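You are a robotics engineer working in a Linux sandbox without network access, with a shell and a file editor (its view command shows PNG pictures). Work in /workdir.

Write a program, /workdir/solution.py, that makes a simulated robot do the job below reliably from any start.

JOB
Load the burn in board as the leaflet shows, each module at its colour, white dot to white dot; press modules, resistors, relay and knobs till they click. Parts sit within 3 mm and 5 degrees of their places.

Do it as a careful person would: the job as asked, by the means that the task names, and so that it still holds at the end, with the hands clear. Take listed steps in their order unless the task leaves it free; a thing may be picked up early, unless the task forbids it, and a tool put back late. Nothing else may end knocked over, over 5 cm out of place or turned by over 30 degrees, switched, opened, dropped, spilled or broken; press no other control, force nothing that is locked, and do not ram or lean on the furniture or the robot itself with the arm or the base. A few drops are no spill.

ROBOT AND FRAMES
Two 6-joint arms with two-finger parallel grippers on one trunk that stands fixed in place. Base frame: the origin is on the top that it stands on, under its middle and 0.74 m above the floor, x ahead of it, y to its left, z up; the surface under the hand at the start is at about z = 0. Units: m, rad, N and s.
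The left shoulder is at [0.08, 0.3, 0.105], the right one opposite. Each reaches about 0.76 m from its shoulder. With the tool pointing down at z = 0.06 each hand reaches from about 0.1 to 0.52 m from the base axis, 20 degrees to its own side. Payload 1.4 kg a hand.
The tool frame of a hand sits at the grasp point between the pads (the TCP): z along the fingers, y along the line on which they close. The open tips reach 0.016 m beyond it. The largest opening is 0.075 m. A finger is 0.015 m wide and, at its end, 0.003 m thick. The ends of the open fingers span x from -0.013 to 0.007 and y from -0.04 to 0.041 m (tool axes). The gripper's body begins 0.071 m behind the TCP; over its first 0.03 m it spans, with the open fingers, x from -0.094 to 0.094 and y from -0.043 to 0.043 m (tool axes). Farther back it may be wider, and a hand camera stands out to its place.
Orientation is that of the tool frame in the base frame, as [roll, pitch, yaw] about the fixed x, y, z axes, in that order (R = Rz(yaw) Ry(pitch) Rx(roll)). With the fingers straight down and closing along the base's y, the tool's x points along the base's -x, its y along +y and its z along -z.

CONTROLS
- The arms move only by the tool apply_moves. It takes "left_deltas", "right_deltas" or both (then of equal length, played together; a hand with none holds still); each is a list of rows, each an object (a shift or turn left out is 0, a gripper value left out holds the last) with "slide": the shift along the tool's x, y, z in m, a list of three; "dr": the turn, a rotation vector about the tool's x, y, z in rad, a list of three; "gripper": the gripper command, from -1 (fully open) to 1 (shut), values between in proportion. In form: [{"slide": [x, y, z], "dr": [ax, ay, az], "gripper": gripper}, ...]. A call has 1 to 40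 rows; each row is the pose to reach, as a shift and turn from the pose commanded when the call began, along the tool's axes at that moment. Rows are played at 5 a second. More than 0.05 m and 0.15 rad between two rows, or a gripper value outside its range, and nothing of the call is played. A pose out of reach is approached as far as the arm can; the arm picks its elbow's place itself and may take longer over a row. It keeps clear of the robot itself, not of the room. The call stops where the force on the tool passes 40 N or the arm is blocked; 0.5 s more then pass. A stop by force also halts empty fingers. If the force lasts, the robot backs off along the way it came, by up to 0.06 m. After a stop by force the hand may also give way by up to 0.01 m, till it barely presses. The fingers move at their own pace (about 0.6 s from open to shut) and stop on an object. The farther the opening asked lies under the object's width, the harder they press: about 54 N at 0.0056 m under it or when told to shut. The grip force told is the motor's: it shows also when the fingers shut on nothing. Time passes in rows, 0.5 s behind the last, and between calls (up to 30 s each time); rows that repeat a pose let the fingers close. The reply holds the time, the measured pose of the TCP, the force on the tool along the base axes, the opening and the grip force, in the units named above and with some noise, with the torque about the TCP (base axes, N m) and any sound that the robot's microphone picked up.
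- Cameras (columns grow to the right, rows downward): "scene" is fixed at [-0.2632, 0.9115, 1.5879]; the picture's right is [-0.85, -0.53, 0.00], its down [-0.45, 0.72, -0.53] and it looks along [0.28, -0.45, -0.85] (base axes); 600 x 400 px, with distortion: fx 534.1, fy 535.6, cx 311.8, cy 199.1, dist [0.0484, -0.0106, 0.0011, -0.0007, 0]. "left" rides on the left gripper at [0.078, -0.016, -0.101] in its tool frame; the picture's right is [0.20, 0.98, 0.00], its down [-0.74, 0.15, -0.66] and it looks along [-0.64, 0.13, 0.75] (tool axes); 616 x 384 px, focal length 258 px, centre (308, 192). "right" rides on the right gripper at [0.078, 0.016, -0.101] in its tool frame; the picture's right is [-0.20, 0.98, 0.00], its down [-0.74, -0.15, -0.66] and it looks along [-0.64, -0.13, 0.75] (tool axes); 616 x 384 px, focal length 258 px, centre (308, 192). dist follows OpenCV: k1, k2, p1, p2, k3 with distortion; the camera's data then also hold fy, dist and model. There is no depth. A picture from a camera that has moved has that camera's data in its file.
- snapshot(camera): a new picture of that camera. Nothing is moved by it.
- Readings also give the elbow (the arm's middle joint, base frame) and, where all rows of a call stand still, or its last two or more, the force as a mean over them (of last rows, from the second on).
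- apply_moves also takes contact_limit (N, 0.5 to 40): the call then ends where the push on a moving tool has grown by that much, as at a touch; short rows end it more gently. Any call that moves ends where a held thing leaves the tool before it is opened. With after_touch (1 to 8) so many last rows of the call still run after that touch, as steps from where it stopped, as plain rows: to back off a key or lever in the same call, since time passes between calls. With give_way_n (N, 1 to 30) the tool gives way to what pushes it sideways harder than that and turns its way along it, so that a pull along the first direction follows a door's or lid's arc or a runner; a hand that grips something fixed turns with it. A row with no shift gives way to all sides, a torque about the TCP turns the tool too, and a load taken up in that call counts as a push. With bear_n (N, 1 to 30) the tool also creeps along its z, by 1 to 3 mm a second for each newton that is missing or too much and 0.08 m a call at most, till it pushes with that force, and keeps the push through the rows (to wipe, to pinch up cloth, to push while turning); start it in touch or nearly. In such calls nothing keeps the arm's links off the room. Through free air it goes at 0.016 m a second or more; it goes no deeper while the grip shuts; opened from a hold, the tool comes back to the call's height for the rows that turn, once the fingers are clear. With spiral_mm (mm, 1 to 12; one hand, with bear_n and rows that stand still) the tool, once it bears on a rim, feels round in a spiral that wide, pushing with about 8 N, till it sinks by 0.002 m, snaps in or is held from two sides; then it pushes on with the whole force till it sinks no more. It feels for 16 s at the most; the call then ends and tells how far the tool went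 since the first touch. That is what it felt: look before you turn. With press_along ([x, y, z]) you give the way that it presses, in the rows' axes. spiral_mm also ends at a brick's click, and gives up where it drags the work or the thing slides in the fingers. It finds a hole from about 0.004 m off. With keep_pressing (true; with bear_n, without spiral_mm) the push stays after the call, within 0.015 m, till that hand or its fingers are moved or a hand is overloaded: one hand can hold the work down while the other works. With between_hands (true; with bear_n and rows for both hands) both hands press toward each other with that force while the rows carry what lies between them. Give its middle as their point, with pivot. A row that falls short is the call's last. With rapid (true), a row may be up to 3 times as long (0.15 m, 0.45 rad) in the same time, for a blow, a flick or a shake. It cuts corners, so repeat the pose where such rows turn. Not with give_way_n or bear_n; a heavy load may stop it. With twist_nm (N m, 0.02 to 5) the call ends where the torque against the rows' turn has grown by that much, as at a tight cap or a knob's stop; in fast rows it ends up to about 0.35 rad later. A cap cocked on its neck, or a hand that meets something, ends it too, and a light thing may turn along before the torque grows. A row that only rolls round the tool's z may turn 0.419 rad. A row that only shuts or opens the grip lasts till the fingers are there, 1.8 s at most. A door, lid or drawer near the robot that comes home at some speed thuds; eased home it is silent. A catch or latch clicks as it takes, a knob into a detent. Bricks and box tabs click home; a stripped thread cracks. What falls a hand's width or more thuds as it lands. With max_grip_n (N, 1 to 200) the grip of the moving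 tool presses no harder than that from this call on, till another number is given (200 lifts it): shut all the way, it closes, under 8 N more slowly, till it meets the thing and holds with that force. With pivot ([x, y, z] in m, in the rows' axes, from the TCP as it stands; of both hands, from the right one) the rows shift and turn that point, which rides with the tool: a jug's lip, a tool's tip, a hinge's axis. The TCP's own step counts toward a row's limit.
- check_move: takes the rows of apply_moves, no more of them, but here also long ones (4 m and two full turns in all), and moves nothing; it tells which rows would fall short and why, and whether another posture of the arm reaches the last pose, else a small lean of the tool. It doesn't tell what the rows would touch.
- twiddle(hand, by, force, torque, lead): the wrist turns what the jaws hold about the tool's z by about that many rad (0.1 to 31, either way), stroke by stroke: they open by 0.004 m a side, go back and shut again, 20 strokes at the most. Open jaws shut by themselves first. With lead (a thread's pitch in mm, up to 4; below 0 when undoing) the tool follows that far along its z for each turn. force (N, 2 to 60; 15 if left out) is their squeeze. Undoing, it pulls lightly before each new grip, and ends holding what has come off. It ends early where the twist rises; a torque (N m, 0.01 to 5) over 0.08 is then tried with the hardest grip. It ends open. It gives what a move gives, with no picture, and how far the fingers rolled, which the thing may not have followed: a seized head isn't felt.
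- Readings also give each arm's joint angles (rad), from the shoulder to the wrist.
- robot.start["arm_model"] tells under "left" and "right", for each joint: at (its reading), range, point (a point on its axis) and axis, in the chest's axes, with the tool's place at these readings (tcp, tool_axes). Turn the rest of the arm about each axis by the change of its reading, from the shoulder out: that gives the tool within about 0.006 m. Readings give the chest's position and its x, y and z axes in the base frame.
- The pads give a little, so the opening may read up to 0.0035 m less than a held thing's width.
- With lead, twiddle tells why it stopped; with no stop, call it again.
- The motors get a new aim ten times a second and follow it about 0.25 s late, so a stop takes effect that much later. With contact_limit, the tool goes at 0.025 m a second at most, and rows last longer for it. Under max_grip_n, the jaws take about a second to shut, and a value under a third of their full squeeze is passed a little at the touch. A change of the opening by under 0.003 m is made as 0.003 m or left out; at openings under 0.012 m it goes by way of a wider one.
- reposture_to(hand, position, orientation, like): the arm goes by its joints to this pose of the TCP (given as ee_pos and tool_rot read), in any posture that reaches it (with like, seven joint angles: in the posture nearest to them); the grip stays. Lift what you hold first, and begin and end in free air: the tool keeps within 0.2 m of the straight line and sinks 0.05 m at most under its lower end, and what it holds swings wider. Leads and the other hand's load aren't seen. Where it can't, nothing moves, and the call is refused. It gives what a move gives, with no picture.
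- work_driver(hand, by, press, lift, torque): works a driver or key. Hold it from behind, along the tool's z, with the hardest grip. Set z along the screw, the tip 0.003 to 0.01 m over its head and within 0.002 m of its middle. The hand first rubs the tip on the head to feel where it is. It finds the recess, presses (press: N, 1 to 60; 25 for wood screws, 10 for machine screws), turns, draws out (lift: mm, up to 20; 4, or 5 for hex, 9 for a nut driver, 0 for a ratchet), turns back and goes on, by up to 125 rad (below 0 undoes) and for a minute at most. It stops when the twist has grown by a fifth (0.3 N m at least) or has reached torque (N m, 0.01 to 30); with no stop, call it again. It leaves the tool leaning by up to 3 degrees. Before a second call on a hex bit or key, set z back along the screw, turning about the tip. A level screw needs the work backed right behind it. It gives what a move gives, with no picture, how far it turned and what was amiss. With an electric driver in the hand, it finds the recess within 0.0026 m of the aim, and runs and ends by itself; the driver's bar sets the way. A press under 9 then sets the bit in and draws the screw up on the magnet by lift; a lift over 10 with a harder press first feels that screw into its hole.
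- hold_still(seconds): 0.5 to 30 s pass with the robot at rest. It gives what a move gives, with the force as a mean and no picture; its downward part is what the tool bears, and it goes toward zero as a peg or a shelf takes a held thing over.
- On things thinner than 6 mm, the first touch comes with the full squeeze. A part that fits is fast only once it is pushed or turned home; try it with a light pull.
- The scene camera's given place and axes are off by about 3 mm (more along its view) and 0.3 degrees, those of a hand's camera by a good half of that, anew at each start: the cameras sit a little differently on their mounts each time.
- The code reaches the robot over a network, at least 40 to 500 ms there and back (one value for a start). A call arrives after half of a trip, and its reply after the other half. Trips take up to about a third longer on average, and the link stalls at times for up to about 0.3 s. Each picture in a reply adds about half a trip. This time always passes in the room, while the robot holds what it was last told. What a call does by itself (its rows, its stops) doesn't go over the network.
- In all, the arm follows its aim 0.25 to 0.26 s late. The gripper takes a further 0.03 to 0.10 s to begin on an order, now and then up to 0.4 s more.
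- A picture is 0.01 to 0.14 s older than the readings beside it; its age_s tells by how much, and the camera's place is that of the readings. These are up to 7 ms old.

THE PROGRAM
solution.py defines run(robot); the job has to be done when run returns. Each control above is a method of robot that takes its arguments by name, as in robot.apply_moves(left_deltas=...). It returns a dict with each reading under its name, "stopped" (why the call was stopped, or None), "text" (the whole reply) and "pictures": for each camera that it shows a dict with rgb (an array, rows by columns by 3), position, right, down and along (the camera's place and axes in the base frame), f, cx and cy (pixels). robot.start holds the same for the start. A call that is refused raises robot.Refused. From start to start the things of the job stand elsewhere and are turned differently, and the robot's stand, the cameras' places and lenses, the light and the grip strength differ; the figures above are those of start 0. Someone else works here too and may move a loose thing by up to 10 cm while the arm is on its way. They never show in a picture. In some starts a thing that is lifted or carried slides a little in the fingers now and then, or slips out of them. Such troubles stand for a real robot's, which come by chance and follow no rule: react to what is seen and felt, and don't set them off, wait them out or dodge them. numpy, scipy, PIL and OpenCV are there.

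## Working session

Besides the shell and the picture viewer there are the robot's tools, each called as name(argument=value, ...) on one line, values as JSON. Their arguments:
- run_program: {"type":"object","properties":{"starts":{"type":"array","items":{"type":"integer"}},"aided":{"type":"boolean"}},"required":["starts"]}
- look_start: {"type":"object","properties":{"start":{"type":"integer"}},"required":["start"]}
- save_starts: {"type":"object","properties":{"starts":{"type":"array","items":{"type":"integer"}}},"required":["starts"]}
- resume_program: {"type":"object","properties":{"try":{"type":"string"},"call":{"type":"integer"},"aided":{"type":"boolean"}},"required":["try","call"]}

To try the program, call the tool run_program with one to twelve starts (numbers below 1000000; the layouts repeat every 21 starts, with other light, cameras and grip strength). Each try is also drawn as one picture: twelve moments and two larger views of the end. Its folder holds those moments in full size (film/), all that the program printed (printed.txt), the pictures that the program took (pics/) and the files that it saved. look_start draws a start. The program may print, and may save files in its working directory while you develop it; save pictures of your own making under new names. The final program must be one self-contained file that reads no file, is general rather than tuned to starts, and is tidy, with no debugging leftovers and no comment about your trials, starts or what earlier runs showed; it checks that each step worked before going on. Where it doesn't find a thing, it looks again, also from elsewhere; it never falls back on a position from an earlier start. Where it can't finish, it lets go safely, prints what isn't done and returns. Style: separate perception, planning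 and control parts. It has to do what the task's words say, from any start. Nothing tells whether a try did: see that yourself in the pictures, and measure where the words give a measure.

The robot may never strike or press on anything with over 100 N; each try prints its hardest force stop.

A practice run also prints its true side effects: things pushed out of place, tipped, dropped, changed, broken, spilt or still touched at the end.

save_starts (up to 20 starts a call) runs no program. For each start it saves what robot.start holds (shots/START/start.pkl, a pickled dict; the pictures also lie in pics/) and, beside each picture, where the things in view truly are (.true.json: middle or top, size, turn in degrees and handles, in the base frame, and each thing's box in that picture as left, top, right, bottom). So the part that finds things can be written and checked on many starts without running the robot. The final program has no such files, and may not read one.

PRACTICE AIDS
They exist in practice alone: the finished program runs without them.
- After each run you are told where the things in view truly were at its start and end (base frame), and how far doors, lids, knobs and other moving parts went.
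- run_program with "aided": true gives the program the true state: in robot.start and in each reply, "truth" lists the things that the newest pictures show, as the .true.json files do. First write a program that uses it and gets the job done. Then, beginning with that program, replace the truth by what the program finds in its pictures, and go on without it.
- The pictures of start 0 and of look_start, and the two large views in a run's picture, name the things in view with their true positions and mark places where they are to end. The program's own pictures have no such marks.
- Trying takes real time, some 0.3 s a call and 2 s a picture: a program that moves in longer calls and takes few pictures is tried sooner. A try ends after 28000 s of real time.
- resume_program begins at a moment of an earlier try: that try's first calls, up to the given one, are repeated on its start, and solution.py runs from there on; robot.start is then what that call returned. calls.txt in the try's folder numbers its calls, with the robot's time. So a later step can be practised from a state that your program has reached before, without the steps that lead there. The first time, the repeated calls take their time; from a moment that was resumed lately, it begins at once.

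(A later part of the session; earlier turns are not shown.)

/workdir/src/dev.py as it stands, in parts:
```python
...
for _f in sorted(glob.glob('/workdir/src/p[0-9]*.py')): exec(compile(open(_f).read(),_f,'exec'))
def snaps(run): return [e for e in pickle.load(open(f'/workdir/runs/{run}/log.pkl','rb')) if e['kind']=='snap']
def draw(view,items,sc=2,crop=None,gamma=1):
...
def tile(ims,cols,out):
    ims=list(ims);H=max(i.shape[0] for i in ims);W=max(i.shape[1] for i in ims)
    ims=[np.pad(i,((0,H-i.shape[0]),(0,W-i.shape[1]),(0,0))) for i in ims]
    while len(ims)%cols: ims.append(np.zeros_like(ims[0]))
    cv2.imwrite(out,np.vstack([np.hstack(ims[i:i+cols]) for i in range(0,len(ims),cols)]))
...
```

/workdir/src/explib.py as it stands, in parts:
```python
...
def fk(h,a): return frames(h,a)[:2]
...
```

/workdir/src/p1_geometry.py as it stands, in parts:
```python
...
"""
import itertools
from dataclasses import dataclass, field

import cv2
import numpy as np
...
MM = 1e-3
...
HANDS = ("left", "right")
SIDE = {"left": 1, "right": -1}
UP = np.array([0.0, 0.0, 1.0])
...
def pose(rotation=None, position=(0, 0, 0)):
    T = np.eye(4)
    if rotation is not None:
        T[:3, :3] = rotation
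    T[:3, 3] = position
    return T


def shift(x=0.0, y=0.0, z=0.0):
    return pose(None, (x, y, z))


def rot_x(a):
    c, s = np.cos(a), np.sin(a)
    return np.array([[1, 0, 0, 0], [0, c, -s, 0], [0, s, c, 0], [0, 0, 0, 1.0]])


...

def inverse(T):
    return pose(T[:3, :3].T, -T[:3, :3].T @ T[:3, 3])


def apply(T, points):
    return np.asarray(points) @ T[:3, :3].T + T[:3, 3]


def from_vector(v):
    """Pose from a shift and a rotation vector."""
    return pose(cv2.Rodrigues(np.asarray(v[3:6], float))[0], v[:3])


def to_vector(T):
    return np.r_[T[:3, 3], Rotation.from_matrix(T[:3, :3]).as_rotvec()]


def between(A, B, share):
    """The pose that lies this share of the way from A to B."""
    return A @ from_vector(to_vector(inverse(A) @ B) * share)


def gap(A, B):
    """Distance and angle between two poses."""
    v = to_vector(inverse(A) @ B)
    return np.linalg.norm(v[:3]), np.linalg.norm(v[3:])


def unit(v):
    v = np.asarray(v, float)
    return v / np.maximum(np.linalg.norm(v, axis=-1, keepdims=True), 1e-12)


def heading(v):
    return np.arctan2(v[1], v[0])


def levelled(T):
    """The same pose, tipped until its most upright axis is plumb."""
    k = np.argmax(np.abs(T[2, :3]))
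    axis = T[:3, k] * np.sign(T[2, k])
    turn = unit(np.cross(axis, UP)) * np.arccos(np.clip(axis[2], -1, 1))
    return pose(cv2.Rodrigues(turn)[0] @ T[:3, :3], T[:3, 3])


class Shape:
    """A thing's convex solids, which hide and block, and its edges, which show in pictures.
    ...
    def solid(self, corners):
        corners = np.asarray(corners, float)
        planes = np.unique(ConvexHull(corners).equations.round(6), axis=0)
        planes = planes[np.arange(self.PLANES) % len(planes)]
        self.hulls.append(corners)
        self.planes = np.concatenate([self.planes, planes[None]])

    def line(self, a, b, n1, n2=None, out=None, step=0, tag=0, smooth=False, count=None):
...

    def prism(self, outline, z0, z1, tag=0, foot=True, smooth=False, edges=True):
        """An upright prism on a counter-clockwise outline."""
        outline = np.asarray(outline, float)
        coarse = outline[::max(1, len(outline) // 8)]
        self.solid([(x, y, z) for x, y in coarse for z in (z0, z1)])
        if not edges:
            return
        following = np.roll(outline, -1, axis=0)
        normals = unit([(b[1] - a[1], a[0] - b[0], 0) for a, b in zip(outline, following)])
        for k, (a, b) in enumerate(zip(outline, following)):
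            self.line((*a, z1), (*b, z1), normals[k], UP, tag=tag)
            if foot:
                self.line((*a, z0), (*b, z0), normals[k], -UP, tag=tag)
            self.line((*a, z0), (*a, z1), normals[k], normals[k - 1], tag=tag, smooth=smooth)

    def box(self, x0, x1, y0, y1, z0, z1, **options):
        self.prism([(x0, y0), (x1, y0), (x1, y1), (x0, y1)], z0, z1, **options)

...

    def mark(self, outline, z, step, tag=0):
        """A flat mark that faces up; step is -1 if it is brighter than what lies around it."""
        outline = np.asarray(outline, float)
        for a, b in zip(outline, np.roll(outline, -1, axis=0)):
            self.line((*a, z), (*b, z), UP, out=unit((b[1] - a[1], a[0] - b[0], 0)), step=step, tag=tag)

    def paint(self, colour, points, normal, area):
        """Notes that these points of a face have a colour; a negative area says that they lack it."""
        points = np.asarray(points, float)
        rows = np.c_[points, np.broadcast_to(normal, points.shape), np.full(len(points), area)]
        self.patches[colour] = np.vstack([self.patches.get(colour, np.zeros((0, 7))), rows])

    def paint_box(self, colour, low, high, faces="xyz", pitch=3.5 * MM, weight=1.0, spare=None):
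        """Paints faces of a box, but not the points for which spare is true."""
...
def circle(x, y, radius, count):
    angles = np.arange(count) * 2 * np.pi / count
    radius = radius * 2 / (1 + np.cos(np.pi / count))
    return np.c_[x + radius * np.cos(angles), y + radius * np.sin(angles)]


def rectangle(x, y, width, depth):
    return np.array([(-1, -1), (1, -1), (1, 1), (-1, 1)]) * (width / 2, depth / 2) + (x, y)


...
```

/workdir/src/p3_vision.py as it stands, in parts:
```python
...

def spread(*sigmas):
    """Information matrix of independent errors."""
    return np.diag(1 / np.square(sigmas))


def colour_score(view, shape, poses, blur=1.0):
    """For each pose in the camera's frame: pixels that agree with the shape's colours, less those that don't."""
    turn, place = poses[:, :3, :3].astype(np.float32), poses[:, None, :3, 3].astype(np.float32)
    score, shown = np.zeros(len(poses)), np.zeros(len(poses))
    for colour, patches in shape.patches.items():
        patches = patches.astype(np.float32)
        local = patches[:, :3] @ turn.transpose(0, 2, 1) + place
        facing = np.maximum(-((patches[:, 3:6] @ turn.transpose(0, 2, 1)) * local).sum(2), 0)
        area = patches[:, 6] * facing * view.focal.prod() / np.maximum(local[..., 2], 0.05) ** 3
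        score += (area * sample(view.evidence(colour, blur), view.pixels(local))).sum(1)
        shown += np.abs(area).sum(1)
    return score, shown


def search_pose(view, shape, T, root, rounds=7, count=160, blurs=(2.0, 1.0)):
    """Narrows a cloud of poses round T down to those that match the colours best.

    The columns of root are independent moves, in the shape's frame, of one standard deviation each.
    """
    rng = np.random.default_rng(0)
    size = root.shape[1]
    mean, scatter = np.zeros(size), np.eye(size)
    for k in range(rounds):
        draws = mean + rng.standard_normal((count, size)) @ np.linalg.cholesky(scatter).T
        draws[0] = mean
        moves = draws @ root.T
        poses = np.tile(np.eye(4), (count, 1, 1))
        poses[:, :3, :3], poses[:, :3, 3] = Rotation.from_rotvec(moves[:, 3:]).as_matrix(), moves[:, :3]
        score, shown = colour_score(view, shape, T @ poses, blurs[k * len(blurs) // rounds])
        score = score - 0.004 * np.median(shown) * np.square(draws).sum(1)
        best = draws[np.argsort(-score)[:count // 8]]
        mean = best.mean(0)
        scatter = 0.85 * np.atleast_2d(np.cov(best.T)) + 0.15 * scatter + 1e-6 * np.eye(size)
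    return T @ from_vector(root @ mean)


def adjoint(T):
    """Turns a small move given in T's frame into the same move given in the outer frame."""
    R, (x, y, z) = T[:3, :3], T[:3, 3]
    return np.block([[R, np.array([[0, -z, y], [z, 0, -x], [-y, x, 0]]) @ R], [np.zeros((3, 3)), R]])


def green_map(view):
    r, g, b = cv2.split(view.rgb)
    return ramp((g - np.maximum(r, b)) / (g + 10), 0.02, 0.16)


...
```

run_program(starts=[0,9,3], aided=true)

```text
start 0: the program ran to its end; ended at 42 s after 35 calls; force stops 0; side effects: none; picture: runs/007_start0/film.png
truly, at the start (base frame, m): heat sink middle [0.271, -0.348, 0.011], turned -157.0 degrees; heat sink middle [0.442, -0.337, 0.011], turned -89.0 degrees; red hybrid module middle [0.348, 0.325, 0.015], turned -90.0 degrees; blue hybrid module middle [0.184, 0.153, 0.009], turned 128.0 degrees; blue hybrid module middle [0.411, 0.325, 0.015], turned 90.0 degrees; red hybrid module middle [0.411, 0.267, 0.015], turned -90.0 degrees; blue hybrid module middle [0.49, 0.243, 0.015], turned 8.0 degrees; red hybrid module middle [0.474, 0.325, 0.015], turned 90.0 degrees; blue hybrid module middle [0.208, 0.387, 0.009], turned -56.0 degrees; red hybrid module middle [0.3, 0.299, 0.015], turned 176.0 degrees; load resistor middle [0.561, 0.415, 0.006], turned -4.0 degrees; load resistor middle [0.361, 0.424, 0.009], turned 107.0 degrees; load resistor middle [0.212, 0.458, 0.006], turned 32.0 degrees; load resistor middle [0.382, 0.228, 0.01], turned -159.0 degrees; push knob middle [0.324, -0.217, 0.009], turned 124.0 degrees; push knob middle [0.338, -0.122, 0.009], turned 104.0 degrees
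truly, at the end (base frame, m): heat sink middle [0.271, -0.348, 0.011], turned -157.0 degrees; heat sink middle [0.442, -0.337, 0.011], turned -89.0 degrees; red hybrid module middle [0.348, 0.325, 0.015], turned -90.0 degrees; blue hybrid module middle [0.411, 0.325, 0.015], turned 90.0 degrees; red hybrid module middle [0.411, 0.267, 0.015], turned -90.0 degrees; blue hybrid module middle [0.49, 0.243, 0.015], turned 8.0 degrees; red hybrid module middle [0.474, 0.325, 0.015], turned 90.0 degrees; blue hybrid module middle [0.208, 0.387, 0.009], turned -56.0 degrees; red hybrid module middle [0.3, 0.299, 0.015], turned 176.0 degrees; load resistor middle [0.561, 0.415, 0.006], turned -4.0 degrees; load resistor middle [0.361, 0.424, 0.009], turned 107.0 degrees; load resistor middle [0.212, 0.458, 0.006], turned 32.0 degrees; load resistor middle [0.382, 0.228, 0.01], turned -159.0 degrees; push knob middle [0.324, -0.217, 0.009], turned 124.0 degrees; push knob middle [0.338, -0.122, 0.009], turned 104.0 degrees; push knob middle [0.414, -0.134, 0.009], turned -15.0 degrees
left [  77.95  -16.51 -101.43 -601.48 -487.9  1305.34] [0.07 0.   0.05 0.68 0.83 0.23] 0.0749
right [  77.6    15.96 -102.3  -514.3  -632.46 1692.14] [0.13 0.   0.08 0.   0.   0.  ] 0.0749
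left [  78.15  -15.92 -101.52 -599.25 -488.02 1305.21] [0.13 0.1  0.08 0.83 0.87 0.39] 0.038
right [  77.67   16.09 -102.   -515.84 -632.6  1692.22] [0.13 0.08 0.09 0.77 1.07 0.42] 0.037
left [  78.14  -15.91 -101.32 -600.3  -487.78 1305.2 ] [0.19 0.1  0.09 0.62 0.52 0.74] 0.0
right [  77.77   16.13 -102.14 -515.87 -633.39 1692.05] [0.1  0.09 0.07 0.52 0.96 0.38] 0.0

start 9: the program ran to its end; ended at 40 s after 35 calls; force stops 0; side effects: none; picture: runs/007_start9/film.png
truly, at the start (base frame, m): heat sink middle [0.38, -0.219, 0.011], turned 0.0 degrees; heat sink middle [0.263, -0.439, 0.011], turned -130.0 degrees; red hybrid module middle [0.312, 0.337, 0.009], turned -102.0 degrees; blue hybrid module middle [0.285, 0.167, 0.015], turned -90.0 degrees; blue hybrid module middle [0.386, 0.256, 0.015], turned 168.0 degrees; red hybrid module middle [0.426, 0.195, 0.015], turned -46.0 degrees; blue hybrid module middle [0.488, 0.144, 0.015], turned -94.0 degrees; red hybrid module middle [0.551, 0.322, 0.009], turned 7.0 degrees; blue hybrid module middle [0.325, 0.226, 0.015], turned -165.0 degrees; red hybrid module middle [0.348, 0.167, 0.015], turned -90.0 degrees; load resistor middle [0.479, 0.101, 0.006], turned 24.0 degrees; load resistor middle [0.1, 0.05, 0.006], turned 44.0 degrees; load resistor middle [0.203, 0.154, 0.006], turned -5.0 degrees; load resistor middle [0.345, 0.387, 0.006], turned 74.0 degrees; push knob middle [0.216, 0.075, 0.009], turned 33.0 degrees; push knob middle [0.623, -0.332, 0.009], turned -48.0 degrees
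truly, at the end (base frame, m): heat sink middle [0.38, -0.219, 0.011], turned 0.0 degrees; heat sink middle [0.263, -0.439, 0.011], turned -130.0 degrees; red hybrid module middle [0.312, 0.337, 0.009], turned -102.0 degrees; blue hybrid module middle [0.285, 0.167, 0.015], turned -90.0 degrees; blue hybrid module middle [0.386, 0.256, 0.015], turned 168.0 degrees; red hybrid module middle [0.426, 0.195, 0.015], turned -46.0 degrees; blue hybrid module middle [0.488, 0.144, 0.015], turned -94.0 degrees; red hybrid module middle [0.551, 0.322, 0.009], turned 7.0 degrees; blue hybrid module middle [0.325, 0.226, 0.015], turned -165.0 degrees; red hybrid module middle [0.348, 0.167, 0.015], turned -90.0 degrees; load resistor middle [0.479, 0.101, 0.006], turned 24.0 degrees; load resistor middle [0.1, 0.05, 0.006], turned 44.0 degrees; load resistor middle [0.203, 0.154, 0.006], turned -5.0 degrees; load resistor middle [0.345, 0.387, 0.006], turned 74.0 degrees; push knob middle [0.216, 0.075, 0.009], turned 33.0 degrees; push knob middle [0.623, -0.332, 0.009], turned -48.0 degrees
left [  77.41  -16.63 -101.27 -598.51 -489.08 1301.77] [0.07 0.05 0.04 0.64 0.78 0.22] 0.075
right [  77.57   16.1  -102.11 -512.03 -634.38 1689.07] [0.11 0.   0.07 0.   0.   0.  ] 0.075
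left [  77.9   -16.65 -101.23 -597.34 -488.2  1301.99] [0.12 0.06 0.1  0.12 1.08 0.41] 0.0379
right [  77.61   15.94 -101.88 -512.78 -633.7  1687.29] [0.15 0.05 0.07 0.58 0.81 0.27] 0.037
left [  78.1   -16.44 -101.1  -596.27 -486.82 1303.1 ] [0.11 0.05 0.06 0.5  0.61 0.18] 0.0
right [  77.74   15.67 -101.92 -512.28 -632.06 1688.32] [0.07 0.05 0.03 0.37 1.03 0.42] 0.0

start 3: the program ran to its end; ended at 45 s after 35 calls; force stops 0; side effects: none; picture: runs/007_start3/film.png
truly, at the start (base frame, m): heat sink middle [0.296, -0.103, 0.011], turned -3.0 degrees; heat sink middle [0.542, -0.261, 0.011], turned -153.0 degrees; red hybrid module middle [0.365, 0.373, 0.015], turned -113.0 degrees; blue hybrid module middle [0.285, 0.267, 0.015], turned -90.0 degrees; blue hybrid module middle [0.424, 0.457, 0.009], turned -88.0 degrees; red hybrid module middle [0.411, 0.267, 0.015], turned -90.0 degrees; blue hybrid module middle [0.493, 0.271, 0.015], turned 151.0 degrees; red hybrid module middle [0.548, 0.395, 0.009], turned -99.0 degrees; blue hybrid module middle [0.296, 0.341, 0.015], turned 40.0 degrees; red hybrid module middle [0.348, 0.267, 0.015], turned -90.0 degrees; load resistor middle [0.492, 0.184, 0.006], turned 157.0 degrees; load resistor middle [0.448, 0.335, 0.012], turned 40.0 degrees; load resistor middle [0.173, 0.377, 0.006], turned -179.0 degrees; load resistor middle [0.492, 0.49, 0.006], turned -8.0 degrees; push knob middle [0.356, -0.253, 0.009], turned -19.0 degrees; push knob middle [0.179, 0.087, 0.009], turned 54.0 degrees
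truly, at the end (base frame, m): heat sink middle [0.296, -0.103, 0.011], turned -3.0 degrees; heat sink middle [0.542, -0.261, 0.011], turned -153.0 degrees; red hybrid module middle [0.365, 0.373, 0.015], turned -113.0 degrees; blue hybrid module middle [0.285, 0.267, 0.015], turned -90.0 degrees; blue hybrid module middle [0.424, 0.457, 0.009], turned -88.0 degrees; red hybrid module middle [0.411, 0.267, 0.015], turned -90.0 degrees; blue hybrid module middle [0.493, 0.271, 0.015], turned 151.0 degrees; red hybrid module middle [0.548, 0.395, 0.009], turned -99.0 degrees; blue hybrid module middle [0.296, 0.341, 0.015], turned 40.0 degrees; red hybrid module middle [0.348, 0.267, 0.015], turned -90.0 degrees; load resistor middle [0.492, 0.184, 0.006], turned 157.0 degrees; load resistor middle [0.448, 0.335, 0.012], turned 40.0 degrees; load resistor middle [0.173, 0.377, 0.006], turned -179.0 degrees; load resistor middle [0.492, 0.49, 0.006], turned -8.0 degrees; push knob middle [0.356, -0.253, 0.009], turned -19.0 degrees; push knob middle [0.179, 0.087, 0.009], turned 54.0 degrees
left [  78.32  -15.93 -100.96 -599.55 -487.1  1304.11] [0.18 0.   0.12 0.   0.   0.  ] 0.0751
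right [  78.03   16.03 -102.12 -514.33 -630.24 1690.23] [0.11 0.05 0.05 0.   0.   0.  ] 0.0751
left [  78.    -16.   -101.   -599.73 -485.91 1304.58] [0.11 0.05 0.07 0.91 0.97 1.33] 0.0381
right [  77.73   16.37 -101.97 -514.38 -630.89 1690.15] [0.08 0.1  0.11 0.71 0.9  0.6 ] 0.037
left [  77.84  -15.54 -101.37 -600.28 -486.38 1304.49] [0.14 0.07 0.08 0.64 0.77 0.23] 0.0
right [  77.39   16.13 -101.92 -515.33 -630.06 1690.73] [0.05 0.22 0.1  0.87 0.72 0.16] 0.0
```

```bash
cd /workdir; python - <<'E'
s=open('src/p1_geometry.py').read()
a=s.index('def rot_x(a):');b=s.index('def inverse(T):')
s=s[:a]+'''def turn(axis, angle):
    """Poses turned about the x (0), y (1) or z (2) axis; the angle may be an array."""
    T = np.tile(np.eye(4), np.shape(angle) + (1, 1))
    i, j = (axis + 1) % 3, (axis + 2) % 3
    T[..., i, i] = T[..., j, j] = np.cos(angle)
    T[..., j, i] = np.sin(angle)
    T[..., i, j] = -T[..., j, i]
    return T


def planar(x, y, yaw, z=0.0):
    return shift(x, y, z) @ turn(2, yaw)


'''+s[b:]
s=s.replace('''    T = np.eye(4)
    if rotation is not None:
        T[:3, :3] = rotation
    T[:3, 3] = position
    return T
''','''    rotation = np.eye(3) if rotation is None else rotation
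    T = np.tile(np.eye(4), np.broadcast_shapes(np.shape(rotation)[:-2], np.shape(position)[:-1]) + (1, 1))
    T[..., :3, :3], T[..., :3, 3] = rotation, position
    return T
''')
s=s.replace('''    return pose(T[:3, :3].T, -T[:3, :3].T @ T[:3, 3])''','''    back = T[..., :3, :3].swapaxes(-1, -2)
    return pose(back, -(back @ T[..., :3, 3:])[..., 0])''')
s=s.replace('''    return np.asarray(points) @ T[:3, :3].T + T[:3, 3]''','''    """Moves points by a pose, or by each of a stack of poses."""
    return np.asarray(points) @ T[..., :3, :3].swapaxes(-1, -2) + (T[:3, 3] if T.ndim == 2 else T[..., None, :3, 3])''')
s=s.replace('''    return pose(cv2.Rodrigues(np.asarray(v[3:6], float))[0], v[:3])''','''    v = np.array(v, float)
    return pose(Rotation.from_rotvec(v[..., 3:]).as_matrix(), v[..., :3])''')
s=s.replace('''    return np.r_[T[:3, 3], Rotation.from_matrix(T[:3, :3]).as_rotvec()]''','''    return np.concatenate([T[..., :3, 3], Rotation.from_matrix(T[..., :3, :3]).as_rotvec()], axis=-1)''')
s=s.replace("    return np.linalg.norm(v[:3]), np.linalg.norm(v[3:])","    return np.linalg.norm(v[..., :3], axis=-1), np.linalg.norm(v[..., 3:], axis=-1)")
s=s.replace("    return A @ from_vector(to_vector(inverse(A) @ B) * share)","    return A @ from_vector(np.multiply.outer(share, to_vector(inverse(A) @ B)))")
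s=s.replace('''    turn = unit(np.cross(axis, UP)) * np.arccos(np.clip(axis[2], -1, 1))
    return pose(cv2.Rodrigues(turn)[0] @ T[:3, :3], T[:3, 3])''','''    tip = unit(np.cross(axis, UP)) * np.arccos(np.clip(axis[2], -1, 1))
    return pose(Rotation.from_rotvec(tip).as_matrix() @ T[:3, :3], T[:3, 3])''')
s=s.replace("    return np.arctan2(v[1], v[0])","    return np.arctan2(v[..., 1], v[..., 0])")
s=s.replace("import itertools\nfrom dataclasses import dataclass, field\n","import itertools\nfrom dataclasses import dataclass, field\nfrom functools import lru_cache\n")
open('src/p1_geometry.py','w').write(s)
s=open('src/p3_vision.py').read()
s=s.replace("    turn, place = poses","    rotation, place = poses").replace("@ turn.transpose(0, 2, 1)","@ rotation.transpose(0, 2, 1)")
s=s.replace('''        moves = draws @ root.T
        poses = np.tile(np.eye(4), (count, 1, 1))
        poses[:, :3, :3], poses[:, :3, 3] = Rotation.from_rotvec(moves[:, 3:]).as_matrix(), moves[:, :3]
        score, shown = colour_score(view, shape, T @ poses, blurs[k * len(blurs) // rounds])
''','''        score, shown = colour_score(view, shape, T @ from_vector(draws @ root.T), blurs[k * len(blurs) // rounds])
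''')
a=s.index('def adjoint(T):');b=s.index('def green_map')
adj=s[a:b];s=s[:a]+s[b:]
a=s.index('def spread(');b=s.index('def colour_score')
spr=s[a:b];s=s[:a]+s[b:]
open('src/p4_vision.py','w').write(s)
g=open('src/p1_geometry.py').read()
g=g.replace('def unit(v):',adj+spr+'def unit(v):')
open('src/p1_geometry.py','w').write(g)
E
rm src/p3_vision.py
sed -i 's/^def snaps/rot_z=lambda a:turn(2,a)\ndef snaps/' src/dev.py
cat > src/p3_kinematics.py <<'E'


# ======================================================================================
# Kinematics
# ======================================================================================

JOINT_LOW = np.array([-2.5, -1.53, 0.035, -1.535, -1.535, -2.059])
JOINT_HIGH = np.array([2.5, 2.059, 3.054, 1.535, 1.535, 2.059])
SHOULDER, UPPER_ARM, FOREARM, WRIST = 0.02, 0.264, (0.245, 0.06), 0.074
LINKS = [((0, 0, 0), 2, 0.0), ((SHOULDER, 0, 0), 1, 0.0), ((0, 0, UPPER_ARM), 1, -np.pi / 2),
         ((FOREARM[0], 0, FOREARM[1]), 1, -np.pi / 2), ((0, 0, -WRIST), 0, 0.0), ((0, 0, 0), 2, 0.0)]
DOWN = np.diag([-1.0, 1, -1, 1])
WRIST_TO_TOOL = shift(-0.044, 0, -0.1663) @ DOWN
ARM_BASE = {hand: np.array([0.06, 0.3 * SIDE[hand], 0.105]) for hand in HANDS}


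def chain(hand, angles):
    """The tool's pose, a point on each joint's axis and the axes, for one set of angles or a stack."""
    T, points, axes = pose(None, ARM_BASE[hand]), [], []
    for k, (offset, axis, zero) in enumerate(LINKS):
        T = T @ pose(None, offset) @ turn(axis, angles[..., k] + zero)
        points.append(T[..., :3, 3])
        axes.append(T[..., :3, axis])
    return T @ WRIST_TO_TOOL, np.stack(points, -2), np.stack(axes, -2)


def joint_angles(hand, T):
    """The angles that give a tool pose with the elbow up; NaN where it is too far."""
    wrist = T @ inverse(WRIST_TO_TOOL)
    centre = wrist[..., :3, 3] - ARM_BASE[hand]
    pan = heading(centre)
    M = turn(2, -pan) @ wrist
    pitch = np.arctan2(M[..., 0, 2], M[..., 2, 2])
    out = np.hypot(centre[..., 0], centre[..., 1]) - SHOULDER + WRIST * np.sin(pitch)
    high = centre[..., 2] + WRIST * np.cos(pitch)
    forearm = np.hypot(*FOREARM)
    cosine = (out ** 2 + high ** 2 - UPPER_ARM ** 2 - forearm ** 2) / (2 * UPPER_ARM * forearm)
    bend = np.arccos(np.where(np.abs(cosine) < 0.99, cosine, np.nan))
    lift = np.arctan2(out, high) - np.arctan2(forearm * np.sin(bend), UPPER_ARM + forearm * cosine)
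    elbow = bend + np.arctan2(FOREARM[1], FOREARM[0])
    return np.stack([pan, lift, elbow, pitch - lift - elbow + np.pi, np.arcsin(np.clip(-M[..., 1, 2], -1, 1)),
                     np.arctan2(M[..., 1, 0], M[..., 1, 1])], axis=-1)


def joint_room(angles):
    """How far the angles are from the nearest limit; an outstretched elbow counts as one."""
    room = np.minimum(angles - JOINT_LOW, JOINT_HIGH - angles).min(-1)
    return np.nan_to_num(np.minimum(room, (angles[..., 2] - 0.5) / 4), nan=-1)


def point_jacobian(hand, angles, point):
    """How a point that rides with the tool moves for each joint, one row a joint."""
    _, points, axes = chain(hand, angles)
    return np.cross(axes, point[..., None, :] - points)


def weight_torques(hand, angles):
    """Roughly the torque that the arm's own weight puts on each joint."""
    tool, points, axes = chain(hand, angles)
    upper, fore, wrist = ((points[..., k, :] + points[..., k + 1, :]) / 2 for k in (1, 2, 3))
    gripper = (tool @ (-0.04, 0, -0.09, 1))[..., :3]
    masses = [(1.2, upper, 1), (1.0, fore, 2), (0.45, wrist, 3), (0.4, points[..., 4, :], 4), (0.7, gripper, 5)]
    return sum(-9.81 * mass * np.cross(axes, centre[..., None, :] - points)[..., 2] * (np.arange(6) <= last)
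               for mass, centre, last in masses)


class Calibration:
    """How an arm truly stands for given readings.

    The rows of terms are: each joint's zero error, its give per N m, its backlash, and small moves of
    the arm's base and of its flange. sense tells which way each joint last turned, from -1 to 1.
    """

    USUAL = np.array([[0] * 6, [0, 1, 2, 10, 10, 0], [-2.5, -1, -1, -1, -2, -1], [0] * 6, [0] * 6]) * 1e-3
    SPREAD = np.array([[30, 30, 30, 50, 50, 50], [1, 1, 2, 6, 6, 1], [1.5] * 6, [1, 1, 1, 2, 2, 2],
                       [0.5, 0.5, 0.5, 3, 3, 3]]) * 1e-3

    def __init__(self, hand):
        self.hand = hand
        self.terms = self.USUAL.copy()

    def slack(self, weight, sense):
        return self.terms[0] + self.terms[1] * weight + self.terms[2] * sense

    def ends(self):
        base = pose(None, ARM_BASE[self.hand])
        return base @ from_vector(self.terms[3]) @ inverse(base), from_vector(self.terms[4])

    def tool(self, angles, sense=0.0, weight=None):
        weight = weight_torques(self.hand, angles) if weight is None else weight
        base, flange = self.ends()
        return base @ chain(self.hand, angles + self.slack(weight, sense))[0] @ flange

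    def angles(self, T, sense=0.0):
        """The readings at which the tool truly has this pose."""
        base, flange = self.ends()
        true = joint_angles(self.hand, inverse(base) @ T @ inverse(flange))
        return true - self.slack(weight_torques(self.hand, true), sense)


@dataclass
class Sighting:
    """The board's pose in a tool's frame, with the arm's readings at that moment."""
    hand: str
    angles: np.ndarray
    sense: np.ndarray
    board: np.ndarray
    whitening: np.ndarray


def calibrate(calibrations, sightings, board, rounds=3):
    """Fits both arms' terms and the level board's pose to all sightings; returns the board's pose."""
    state = np.concatenate([[*board[:3, 3], heading(board[:3, 0])]] + [calibrations[h].terms.ravel() for h in HANDS])
    usual = np.concatenate([state[:2], [BOARD_TOP, state[3]]] + [Calibration.USUAL.ravel()] * 2)
    scale = np.concatenate([[1, 1, 0.1 * MM, 10]] + [Calibration.SPREAD.ravel()] * 2)
    groups = []
    for hand in HANDS:
        own = [s for s in sightings if s.hand == hand]
        if own:
            angles, sense, seen, whitening = (np.array([getattr(s, name) for s in own])
                                              for name in ("angles", "sense", "board", "whitening"))
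            groups.append((hand, angles, sense, weight_torques(hand, angles), seen, whitening))

    def misses(x):
        for hand, terms in zip(HANDS, x[4:].reshape(2, 5, 6)):
            calibrations[hand].terms = terms
        back = inverse(planar(x[0], x[1], x[3], x[2]))
        return np.concatenate([(whitening @ to_vector(back @ calibrations[hand].tool(a, s, w) @ seen)[..., None])[..., 0]
                               for hand, a, s, w, seen, whitening in groups])

    for k in range(rounds):
        miss = misses(state)
        trust = np.repeat(1 / (1 + np.square(miss).mean(1) / (4.0 * 8 ** (rounds - 1 - k))), 6)
        J = np.array([(misses(state + step) - miss).ravel() for step in np.eye(len(state)) * 1e-6]).T / 1e-6
        state = state - np.linalg.solve(J.T @ (J * trust[:, None]) + np.diag(scale ** -2),
                                        J.T @ (trust * miss.ravel()) + (state - usual) / scale ** 2)
    misses(state)
    return planar(state[0], state[1], state[3], state[2])
E
cat > src/p2_models.py <<'E'


# ======================================================================================
# Models of the things, in millimetres where they are given as plain numbers
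# ======================================================================================

BOARD_TOP = 20 * MM
COLUMNS = np.array([-72, -24, 24, 72]) * MM
ROWS = np.array([16, -52]) * MM
RESISTOR_ROW, RELAY_COLUMN, POST_COLUMN = 72 * MM, 114 * MM, 108 * MM
SOCKET_FLOOR, SOCKET_RIM, SOCKET_WALL = 4 * MM, 9 * MM, 3.4 * MM
POST_SHOULDER, PIN_TOP = 21 * MM, 37 * MM
MARK_OFFSET, DOT_OFFSET, PATCH_OFFSET = -28.4 * MM, -10.5 * MM, 6 * MM
FINGER_TIP = 15 * MM
WIDEST = 75 * MM


def mm(*values):
    return np.array(values, float) * MM


def board_shape():
    """The empty board: x runs along its rows, y from its front to its back, z is 0 on the green top."""
    board = Shape(6 * MM)
    sockets = [(x, y, *mm(26, 40), 9 * MM, 9, -0.2 * MM) for y in ROWS for x in COLUMNS]
    sockets += [(x, RESISTOR_ROW, *mm(28, 12), 10 * MM, 2, -0.9 * MM) for x in COLUMNS]
    sockets += [(RELAY_COLUMN, RESISTOR_ROW, *mm(22, 22), 7 * MM, 5, 0.4 * MM)]
    x, y = np.mgrid[-129:130:6, -87:92:6].reshape(2, -1) * MM
    face = np.c_[x, y, 0 * x] + np.random.default_rng(0).uniform(-2, 2, (len(x), 3)) * mm(1, 1, 0)
    black, marked = np.zeros(len(face), bool), np.zeros(len(face), bool)
    for x, y, width, depth, contact_x, contacts, contact_y in sockets:
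        outer = np.array([width, depth]) + 2 * SOCKET_WALL
        board.prism(rectangle(x, y, *outer), 0, SOCKET_RIM, solid=False)
        for side in (-1, 1):
            board.block(rectangle(x + side * (outer[0] - 3 * MM) / 2, y, 3 * MM, outer[1]), 0, SOCKET_RIM)
            board.block(rectangle(x, y + side * (outer[1] - 3 * MM) / 2, outer[0], 3 * MM), 0, SOCKET_RIM)
            for step in (np.arange(contacts) - (contacts - 1) / 2) * 4.2 * MM:
                board.mark(rectangle(x + side * contact_x, y + contact_y + step, *mm(4.35, 1.82)), SOCKET_FLOOR, -1)
        black |= (np.abs(face[:, :2] - (x, y)) < outer / 2).all(1)
    for x, y in itertools.product(COLUMNS, ROWS):
        board.mark(circle(x + DOT_OFFSET, y + MARK_OFFSET, 3.73 * MM, 12), 0, -1)
        board.mark(rectangle(x + PATCH_OFFSET, y + MARK_OFFSET, *mm(21.2, 10.6)), 0, -1)
        marked |= (np.abs(face[:, :2] - (x + MM, y + MARK_OFFSET)) < mm(15.5, 5)).all(1)
    for x, y in mm((-120, 80), (120, -80), (-120, -80)):
        board.mark(circle(x, y, 4.6 * MM, 12), 0, -1)
    for y in mm(90, -86.15):
        board.mark(rectangle(0, y, *mm(252, 2.3)), 0, -1)
    board.prism(rectangle(*mm(0, 1.85, 263.9, 183.8)), -MM, 0, foot=False)
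    board.prism(rectangle(*mm(0, 1, 274.9, 188.9)), -BOARD_TOP, -2.9 * MM, foot=False)
    for x, y in itertools.product((-POST_COLUMN, POST_COLUMN), ROWS):
        board.block(circle(x, y, 5.3 * MM, 8), 0, POST_SHOULDER)
        board.block(circle(x, y, 2.9 * MM, 8), POST_SHOULDER, PIN_TOP - 0.3 * MM)
    board.paint("green", face[~black & ~marked], UP, 36 * MM ** 2)
    board.paint("socket", face[black] + 5 * MM * UP, UP, 36 * MM ** 2)
    return board


@lru_cache(maxsize=None)
def hand_shape(opening_mm):
    """The gripper in its tool frame; its edges are the outline of the fingers as its camera sees them."""
    hand = Shape(2.5 * MM)
    sections = [(14.4, -6, 2.6), (-13, -29, 7.4), (-52, -68, 23.7), (-70, -94, 25)]
    for side in (-1, 1):
        def point(x, out, z):
            return mm(x, side * (opening_mm / 2 + out), z)

        for pair in zip(sections, sections[1:]):
            hand.solid([point(x, out, z) for z, back, thick in pair for x in (6.6, back) for out in (0, thick)])
        outer = [point(6.43, 2.57, 13.66), point(6.43, 7.37, -12.99), point(6.43, 23.66, -52)]
        inner = [point(6.43, 0, 14.31), point(-5.17, 0, 14.31), point(-20.23, 0.11, -3), point(-44.87, 1.9, -30)]
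        for corners, outward in ((outer, side), (inner, -side)):
            for a, b in zip(corners, corners[1:]):
                hand.line(a, b, (1, 0, 0), out=(0, outward, 0), step=1)
    reach = max(43, opening_mm / 2 + 30)
    hand.block(rectangle(*mm(-42.5, 0, 103, 2 * reach)), -0.12, -0.06)
    return hand


@dataclass(eq=False)
class Kind:
    """A kind of part. Its frame lies at its middle, with the axes of the board once it is in place."""
    name: str
    half: np.ndarray
    shape: Shape
    count: int
    same_use: np.ndarray
    same_outline: np.ndarray
    entry: float
    grip_above: float


def box_turns(half):
    """The turns that map a box with these half sizes onto itself, the identity first."""
    turns = pose(Rotation.create_group("O").as_matrix().round(), np.zeros(3))
    turns = turns[np.argsort(-np.trace(turns, axis1=1, axis2=2), kind="stable")]
    return turns[np.abs(np.abs(turns[:, :3, :3]) @ half - half).max(1) < 0.5 * MM]


MODULE = dict(top=5.0, lx=9.5, ly0=-10.0, ly1=18.0, dx=-8.0, dy=-15.0, dr=3.5, w=13, d=20)
SINK = dict(plate=-7.5, fin=82, pitch=9.2, t=2.4, hole=3.7, hx=108, w=15, top=10.5, l=118)


def module_shape(colour, p=MODULE):
    g = type("P", (), {a: b * MM for a, b in p.items()})
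    shape = Shape(3 * MM)
    lid = rectangle(0, (g.ly0 + g.ly1) / 2, 2 * g.lx, g.ly1 - g.ly0)
    shape.prism(rectangle(0, 0, 2 * g.w, 2 * g.d), -8.5 * MM, g.top)
    shape.prism(lid, g.top, 8.5 * MM, tag=1)
    shape.mark(circle(g.dx, g.dy, g.dr, 12), g.top, -1, tag=2)

    def covered(q):
        under_lid = (np.abs(q[:, 0]) < g.lx + MM) & (q[:, 1] > g.ly0 - MM)
        return (q[:, 2] > g.top - 0.1 * MM) & (under_lid | (np.hypot(q[:, 0] - g.dx, q[:, 1] - g.dy) < g.dr))

    shape.paint_box(colour, (-g.w, -g.d, -8.5 * MM), (g.w, g.d, g.top), spare=covered)
    shape.paint_box("lid", (-g.lx, g.ly0, g.top), (g.lx, g.ly1, 8.5 * MM), "+Z")
    return shape


def plain_shape(colour, half):
    shape = Shape(2.5 * MM)
    shape.prism(rectangle(0, 0, *2 * half[:2]), -half[2], half[2])
    shape.paint_box(colour, -half, half)
    return shape


def knob_shape(radius=8 * MM, half=9 * MM):
    shape = Shape(3 * MM)
    shape.prism(circle(0, 0, radius, 24), -half, half, smooth=True)
    ring = np.c_[circle(0, 0, 1, 16), np.zeros(16)]
    for z in np.linspace(-0.8, 0.8, 5) * half:
        shape.paint("black", ring * radius + z * UP, ring, radius * half * np.pi / 20)
    for side, share in itertools.product((-1, 1), (0.5, 0.87)):
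        shape.paint("black", ring * radius * share + side * half * UP, side * UP, np.pi * radius ** 2 / 32)
    return shape


def sink_shape(p=SINK):
    g = type("P", (), {a: b * MM for a, b in p.items()})
    shape = Shape(5 * MM)
    shape.block(rectangle(0, 0, 2 * g.l, 2 * g.w), -10.5 * MM, g.plate)
    shape.mark(rectangle(0, 0, 2 * g.l, 2 * g.w), g.plate, -1)
    for y in (np.arange(4) - 1.5) * g.pitch:
        shape.block(rectangle(0, y, 2 * g.fin, g.t), g.plate, g.top)
        shape.mark(rectangle(0, y, 2 * g.fin, g.t), g.top, -1, tag=1)
        shape.paint_box("metal", (-g.fin, y - g.t / 2, g.plate), (g.fin, y + g.t / 2, g.top), "+Z", 6 * MM)
    for side in (-1, 1):
        shape.mark(circle(side * g.hx, 0, g.hole, 16), g.plate, 1, tag=2)
        ends = sorted([side * (g.fin + 4 * MM), side * g.l])
        shape.paint_box("metal", (ends[0], -g.w, -10.5 * MM), (ends[1], g.w, g.plate), "+Z", 4 * MM,
                        spare=lambda q: np.hypot(np.abs(q[:, 0]) - g.hx, q[:, 1]) < g.hole + MM)
    return shape


def part_kinds():
    single, both_ways, round_about = (turn(2, np.arange(n) * 2 * np.pi / n) for n in (1, 2, 24))
    resistor, relay, module = mm(14, 6, 14), mm(11, 11, 16), mm(13, 20, 8.5)
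    depth = SOCKET_RIM - SOCKET_FLOOR
    kinds = [Kind("resistor", resistor, plain_shape("white", resistor), 4, both_ways, box_turns(resistor), depth, 9 * MM),
             Kind("relay", relay, plain_shape("yellow", relay), 1, both_ways, box_turns(relay), depth, 9 * MM),
             Kind("red module", module, module_shape("red"), 4, single, both_ways, depth, 7 * MM),
             Kind("blue module", module, module_shape("blue"), 4, single, both_ways, depth, 7 * MM),
             Kind("heat sink", mm(118, 15, 10.5), sink_shape(), 2, both_ways, single, PIN_TOP - POST_SHOULDER, 5 * MM),
             Kind("knob", mm(8, 8, 9), knob_shape(), 4, round_about, single, 13 * MM, 4 * MM)]
    return {kind.name: kind for kind in kinds}


BOARD = board_shape()
KINDS = part_kinds()
E
python - <<'E'
s=open('/workdir/src/p1_geometry.py').read()
a=s.index('    def prism(');b=s.index('        following = np.roll')
s=s[:a]+'''    def block(self, outline, z0, z1):
        """An upright solid whose edges are not used."""
        self.solid([(x, y, z) for x, y in outline[::max(1, len(outline) // 8)] for z in (z0, z1)])

    def prism(self, outline, z0, z1, tag=0, foot=True, smooth=False, solid=True):
        """An upright prism with its edges, on a counter-clockwise outline."""
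        if solid:
            self.block(outline, z0, z1)
'''+s[b:]
a=s.index('    def box(');b=s.index('    def mark(')
s=s[:a]+s[b:]
open('/workdir/src/p1_geometry.py','w').write(s)
E
python - <<'E'
import sys,time;t=time.time();sys.path.insert(0,'/workdir/src')
from dev import *
print(time.time()-t,len(BOARD.edges),len(BOARD.planes),{k:(len(v.shape.edges),len(v.same_outline)) for k,v in KINDS.items()})
a=np.array([[.3,.2,1.2,1.0,.3,-.5]]*2);T=chain('left',a)[0];print(joint_angles('left',T),pose(*X.fk('left',a[0]))-T[0],weight_torques('left',a[0]))
c=Calibration('left');print(c.angles(c.tool(a)))
E
```

```text
0.44202613830566406 1954 62 {'resistor': (104, 8), 'relay': (112, 8), 'red module': (176, 2), 'blue module': (176, 2), 'heat sink': (402, 1), 'knob': (192, 1)}
[[ 0.3  0.2  1.2  1.   0.3 -0.5]
 [ 0.3  0.2  1.2  1.   0.3 -0.5]] [[0. 0. 0. 0.]
 [0. 0. 0. 0.]
 [0. 0. 0. 0.]
 [0. 0. 0. 0.]] [ 0.      7.2384  5.6177  0.9674 -0.1235  0.0141]
[[ 0.3     0.1999  1.2     1.0003  0.3    -0.5   ]
 [ 0.3     0.1999  1.2     1.0003  0.3    -0.5   ]]
```

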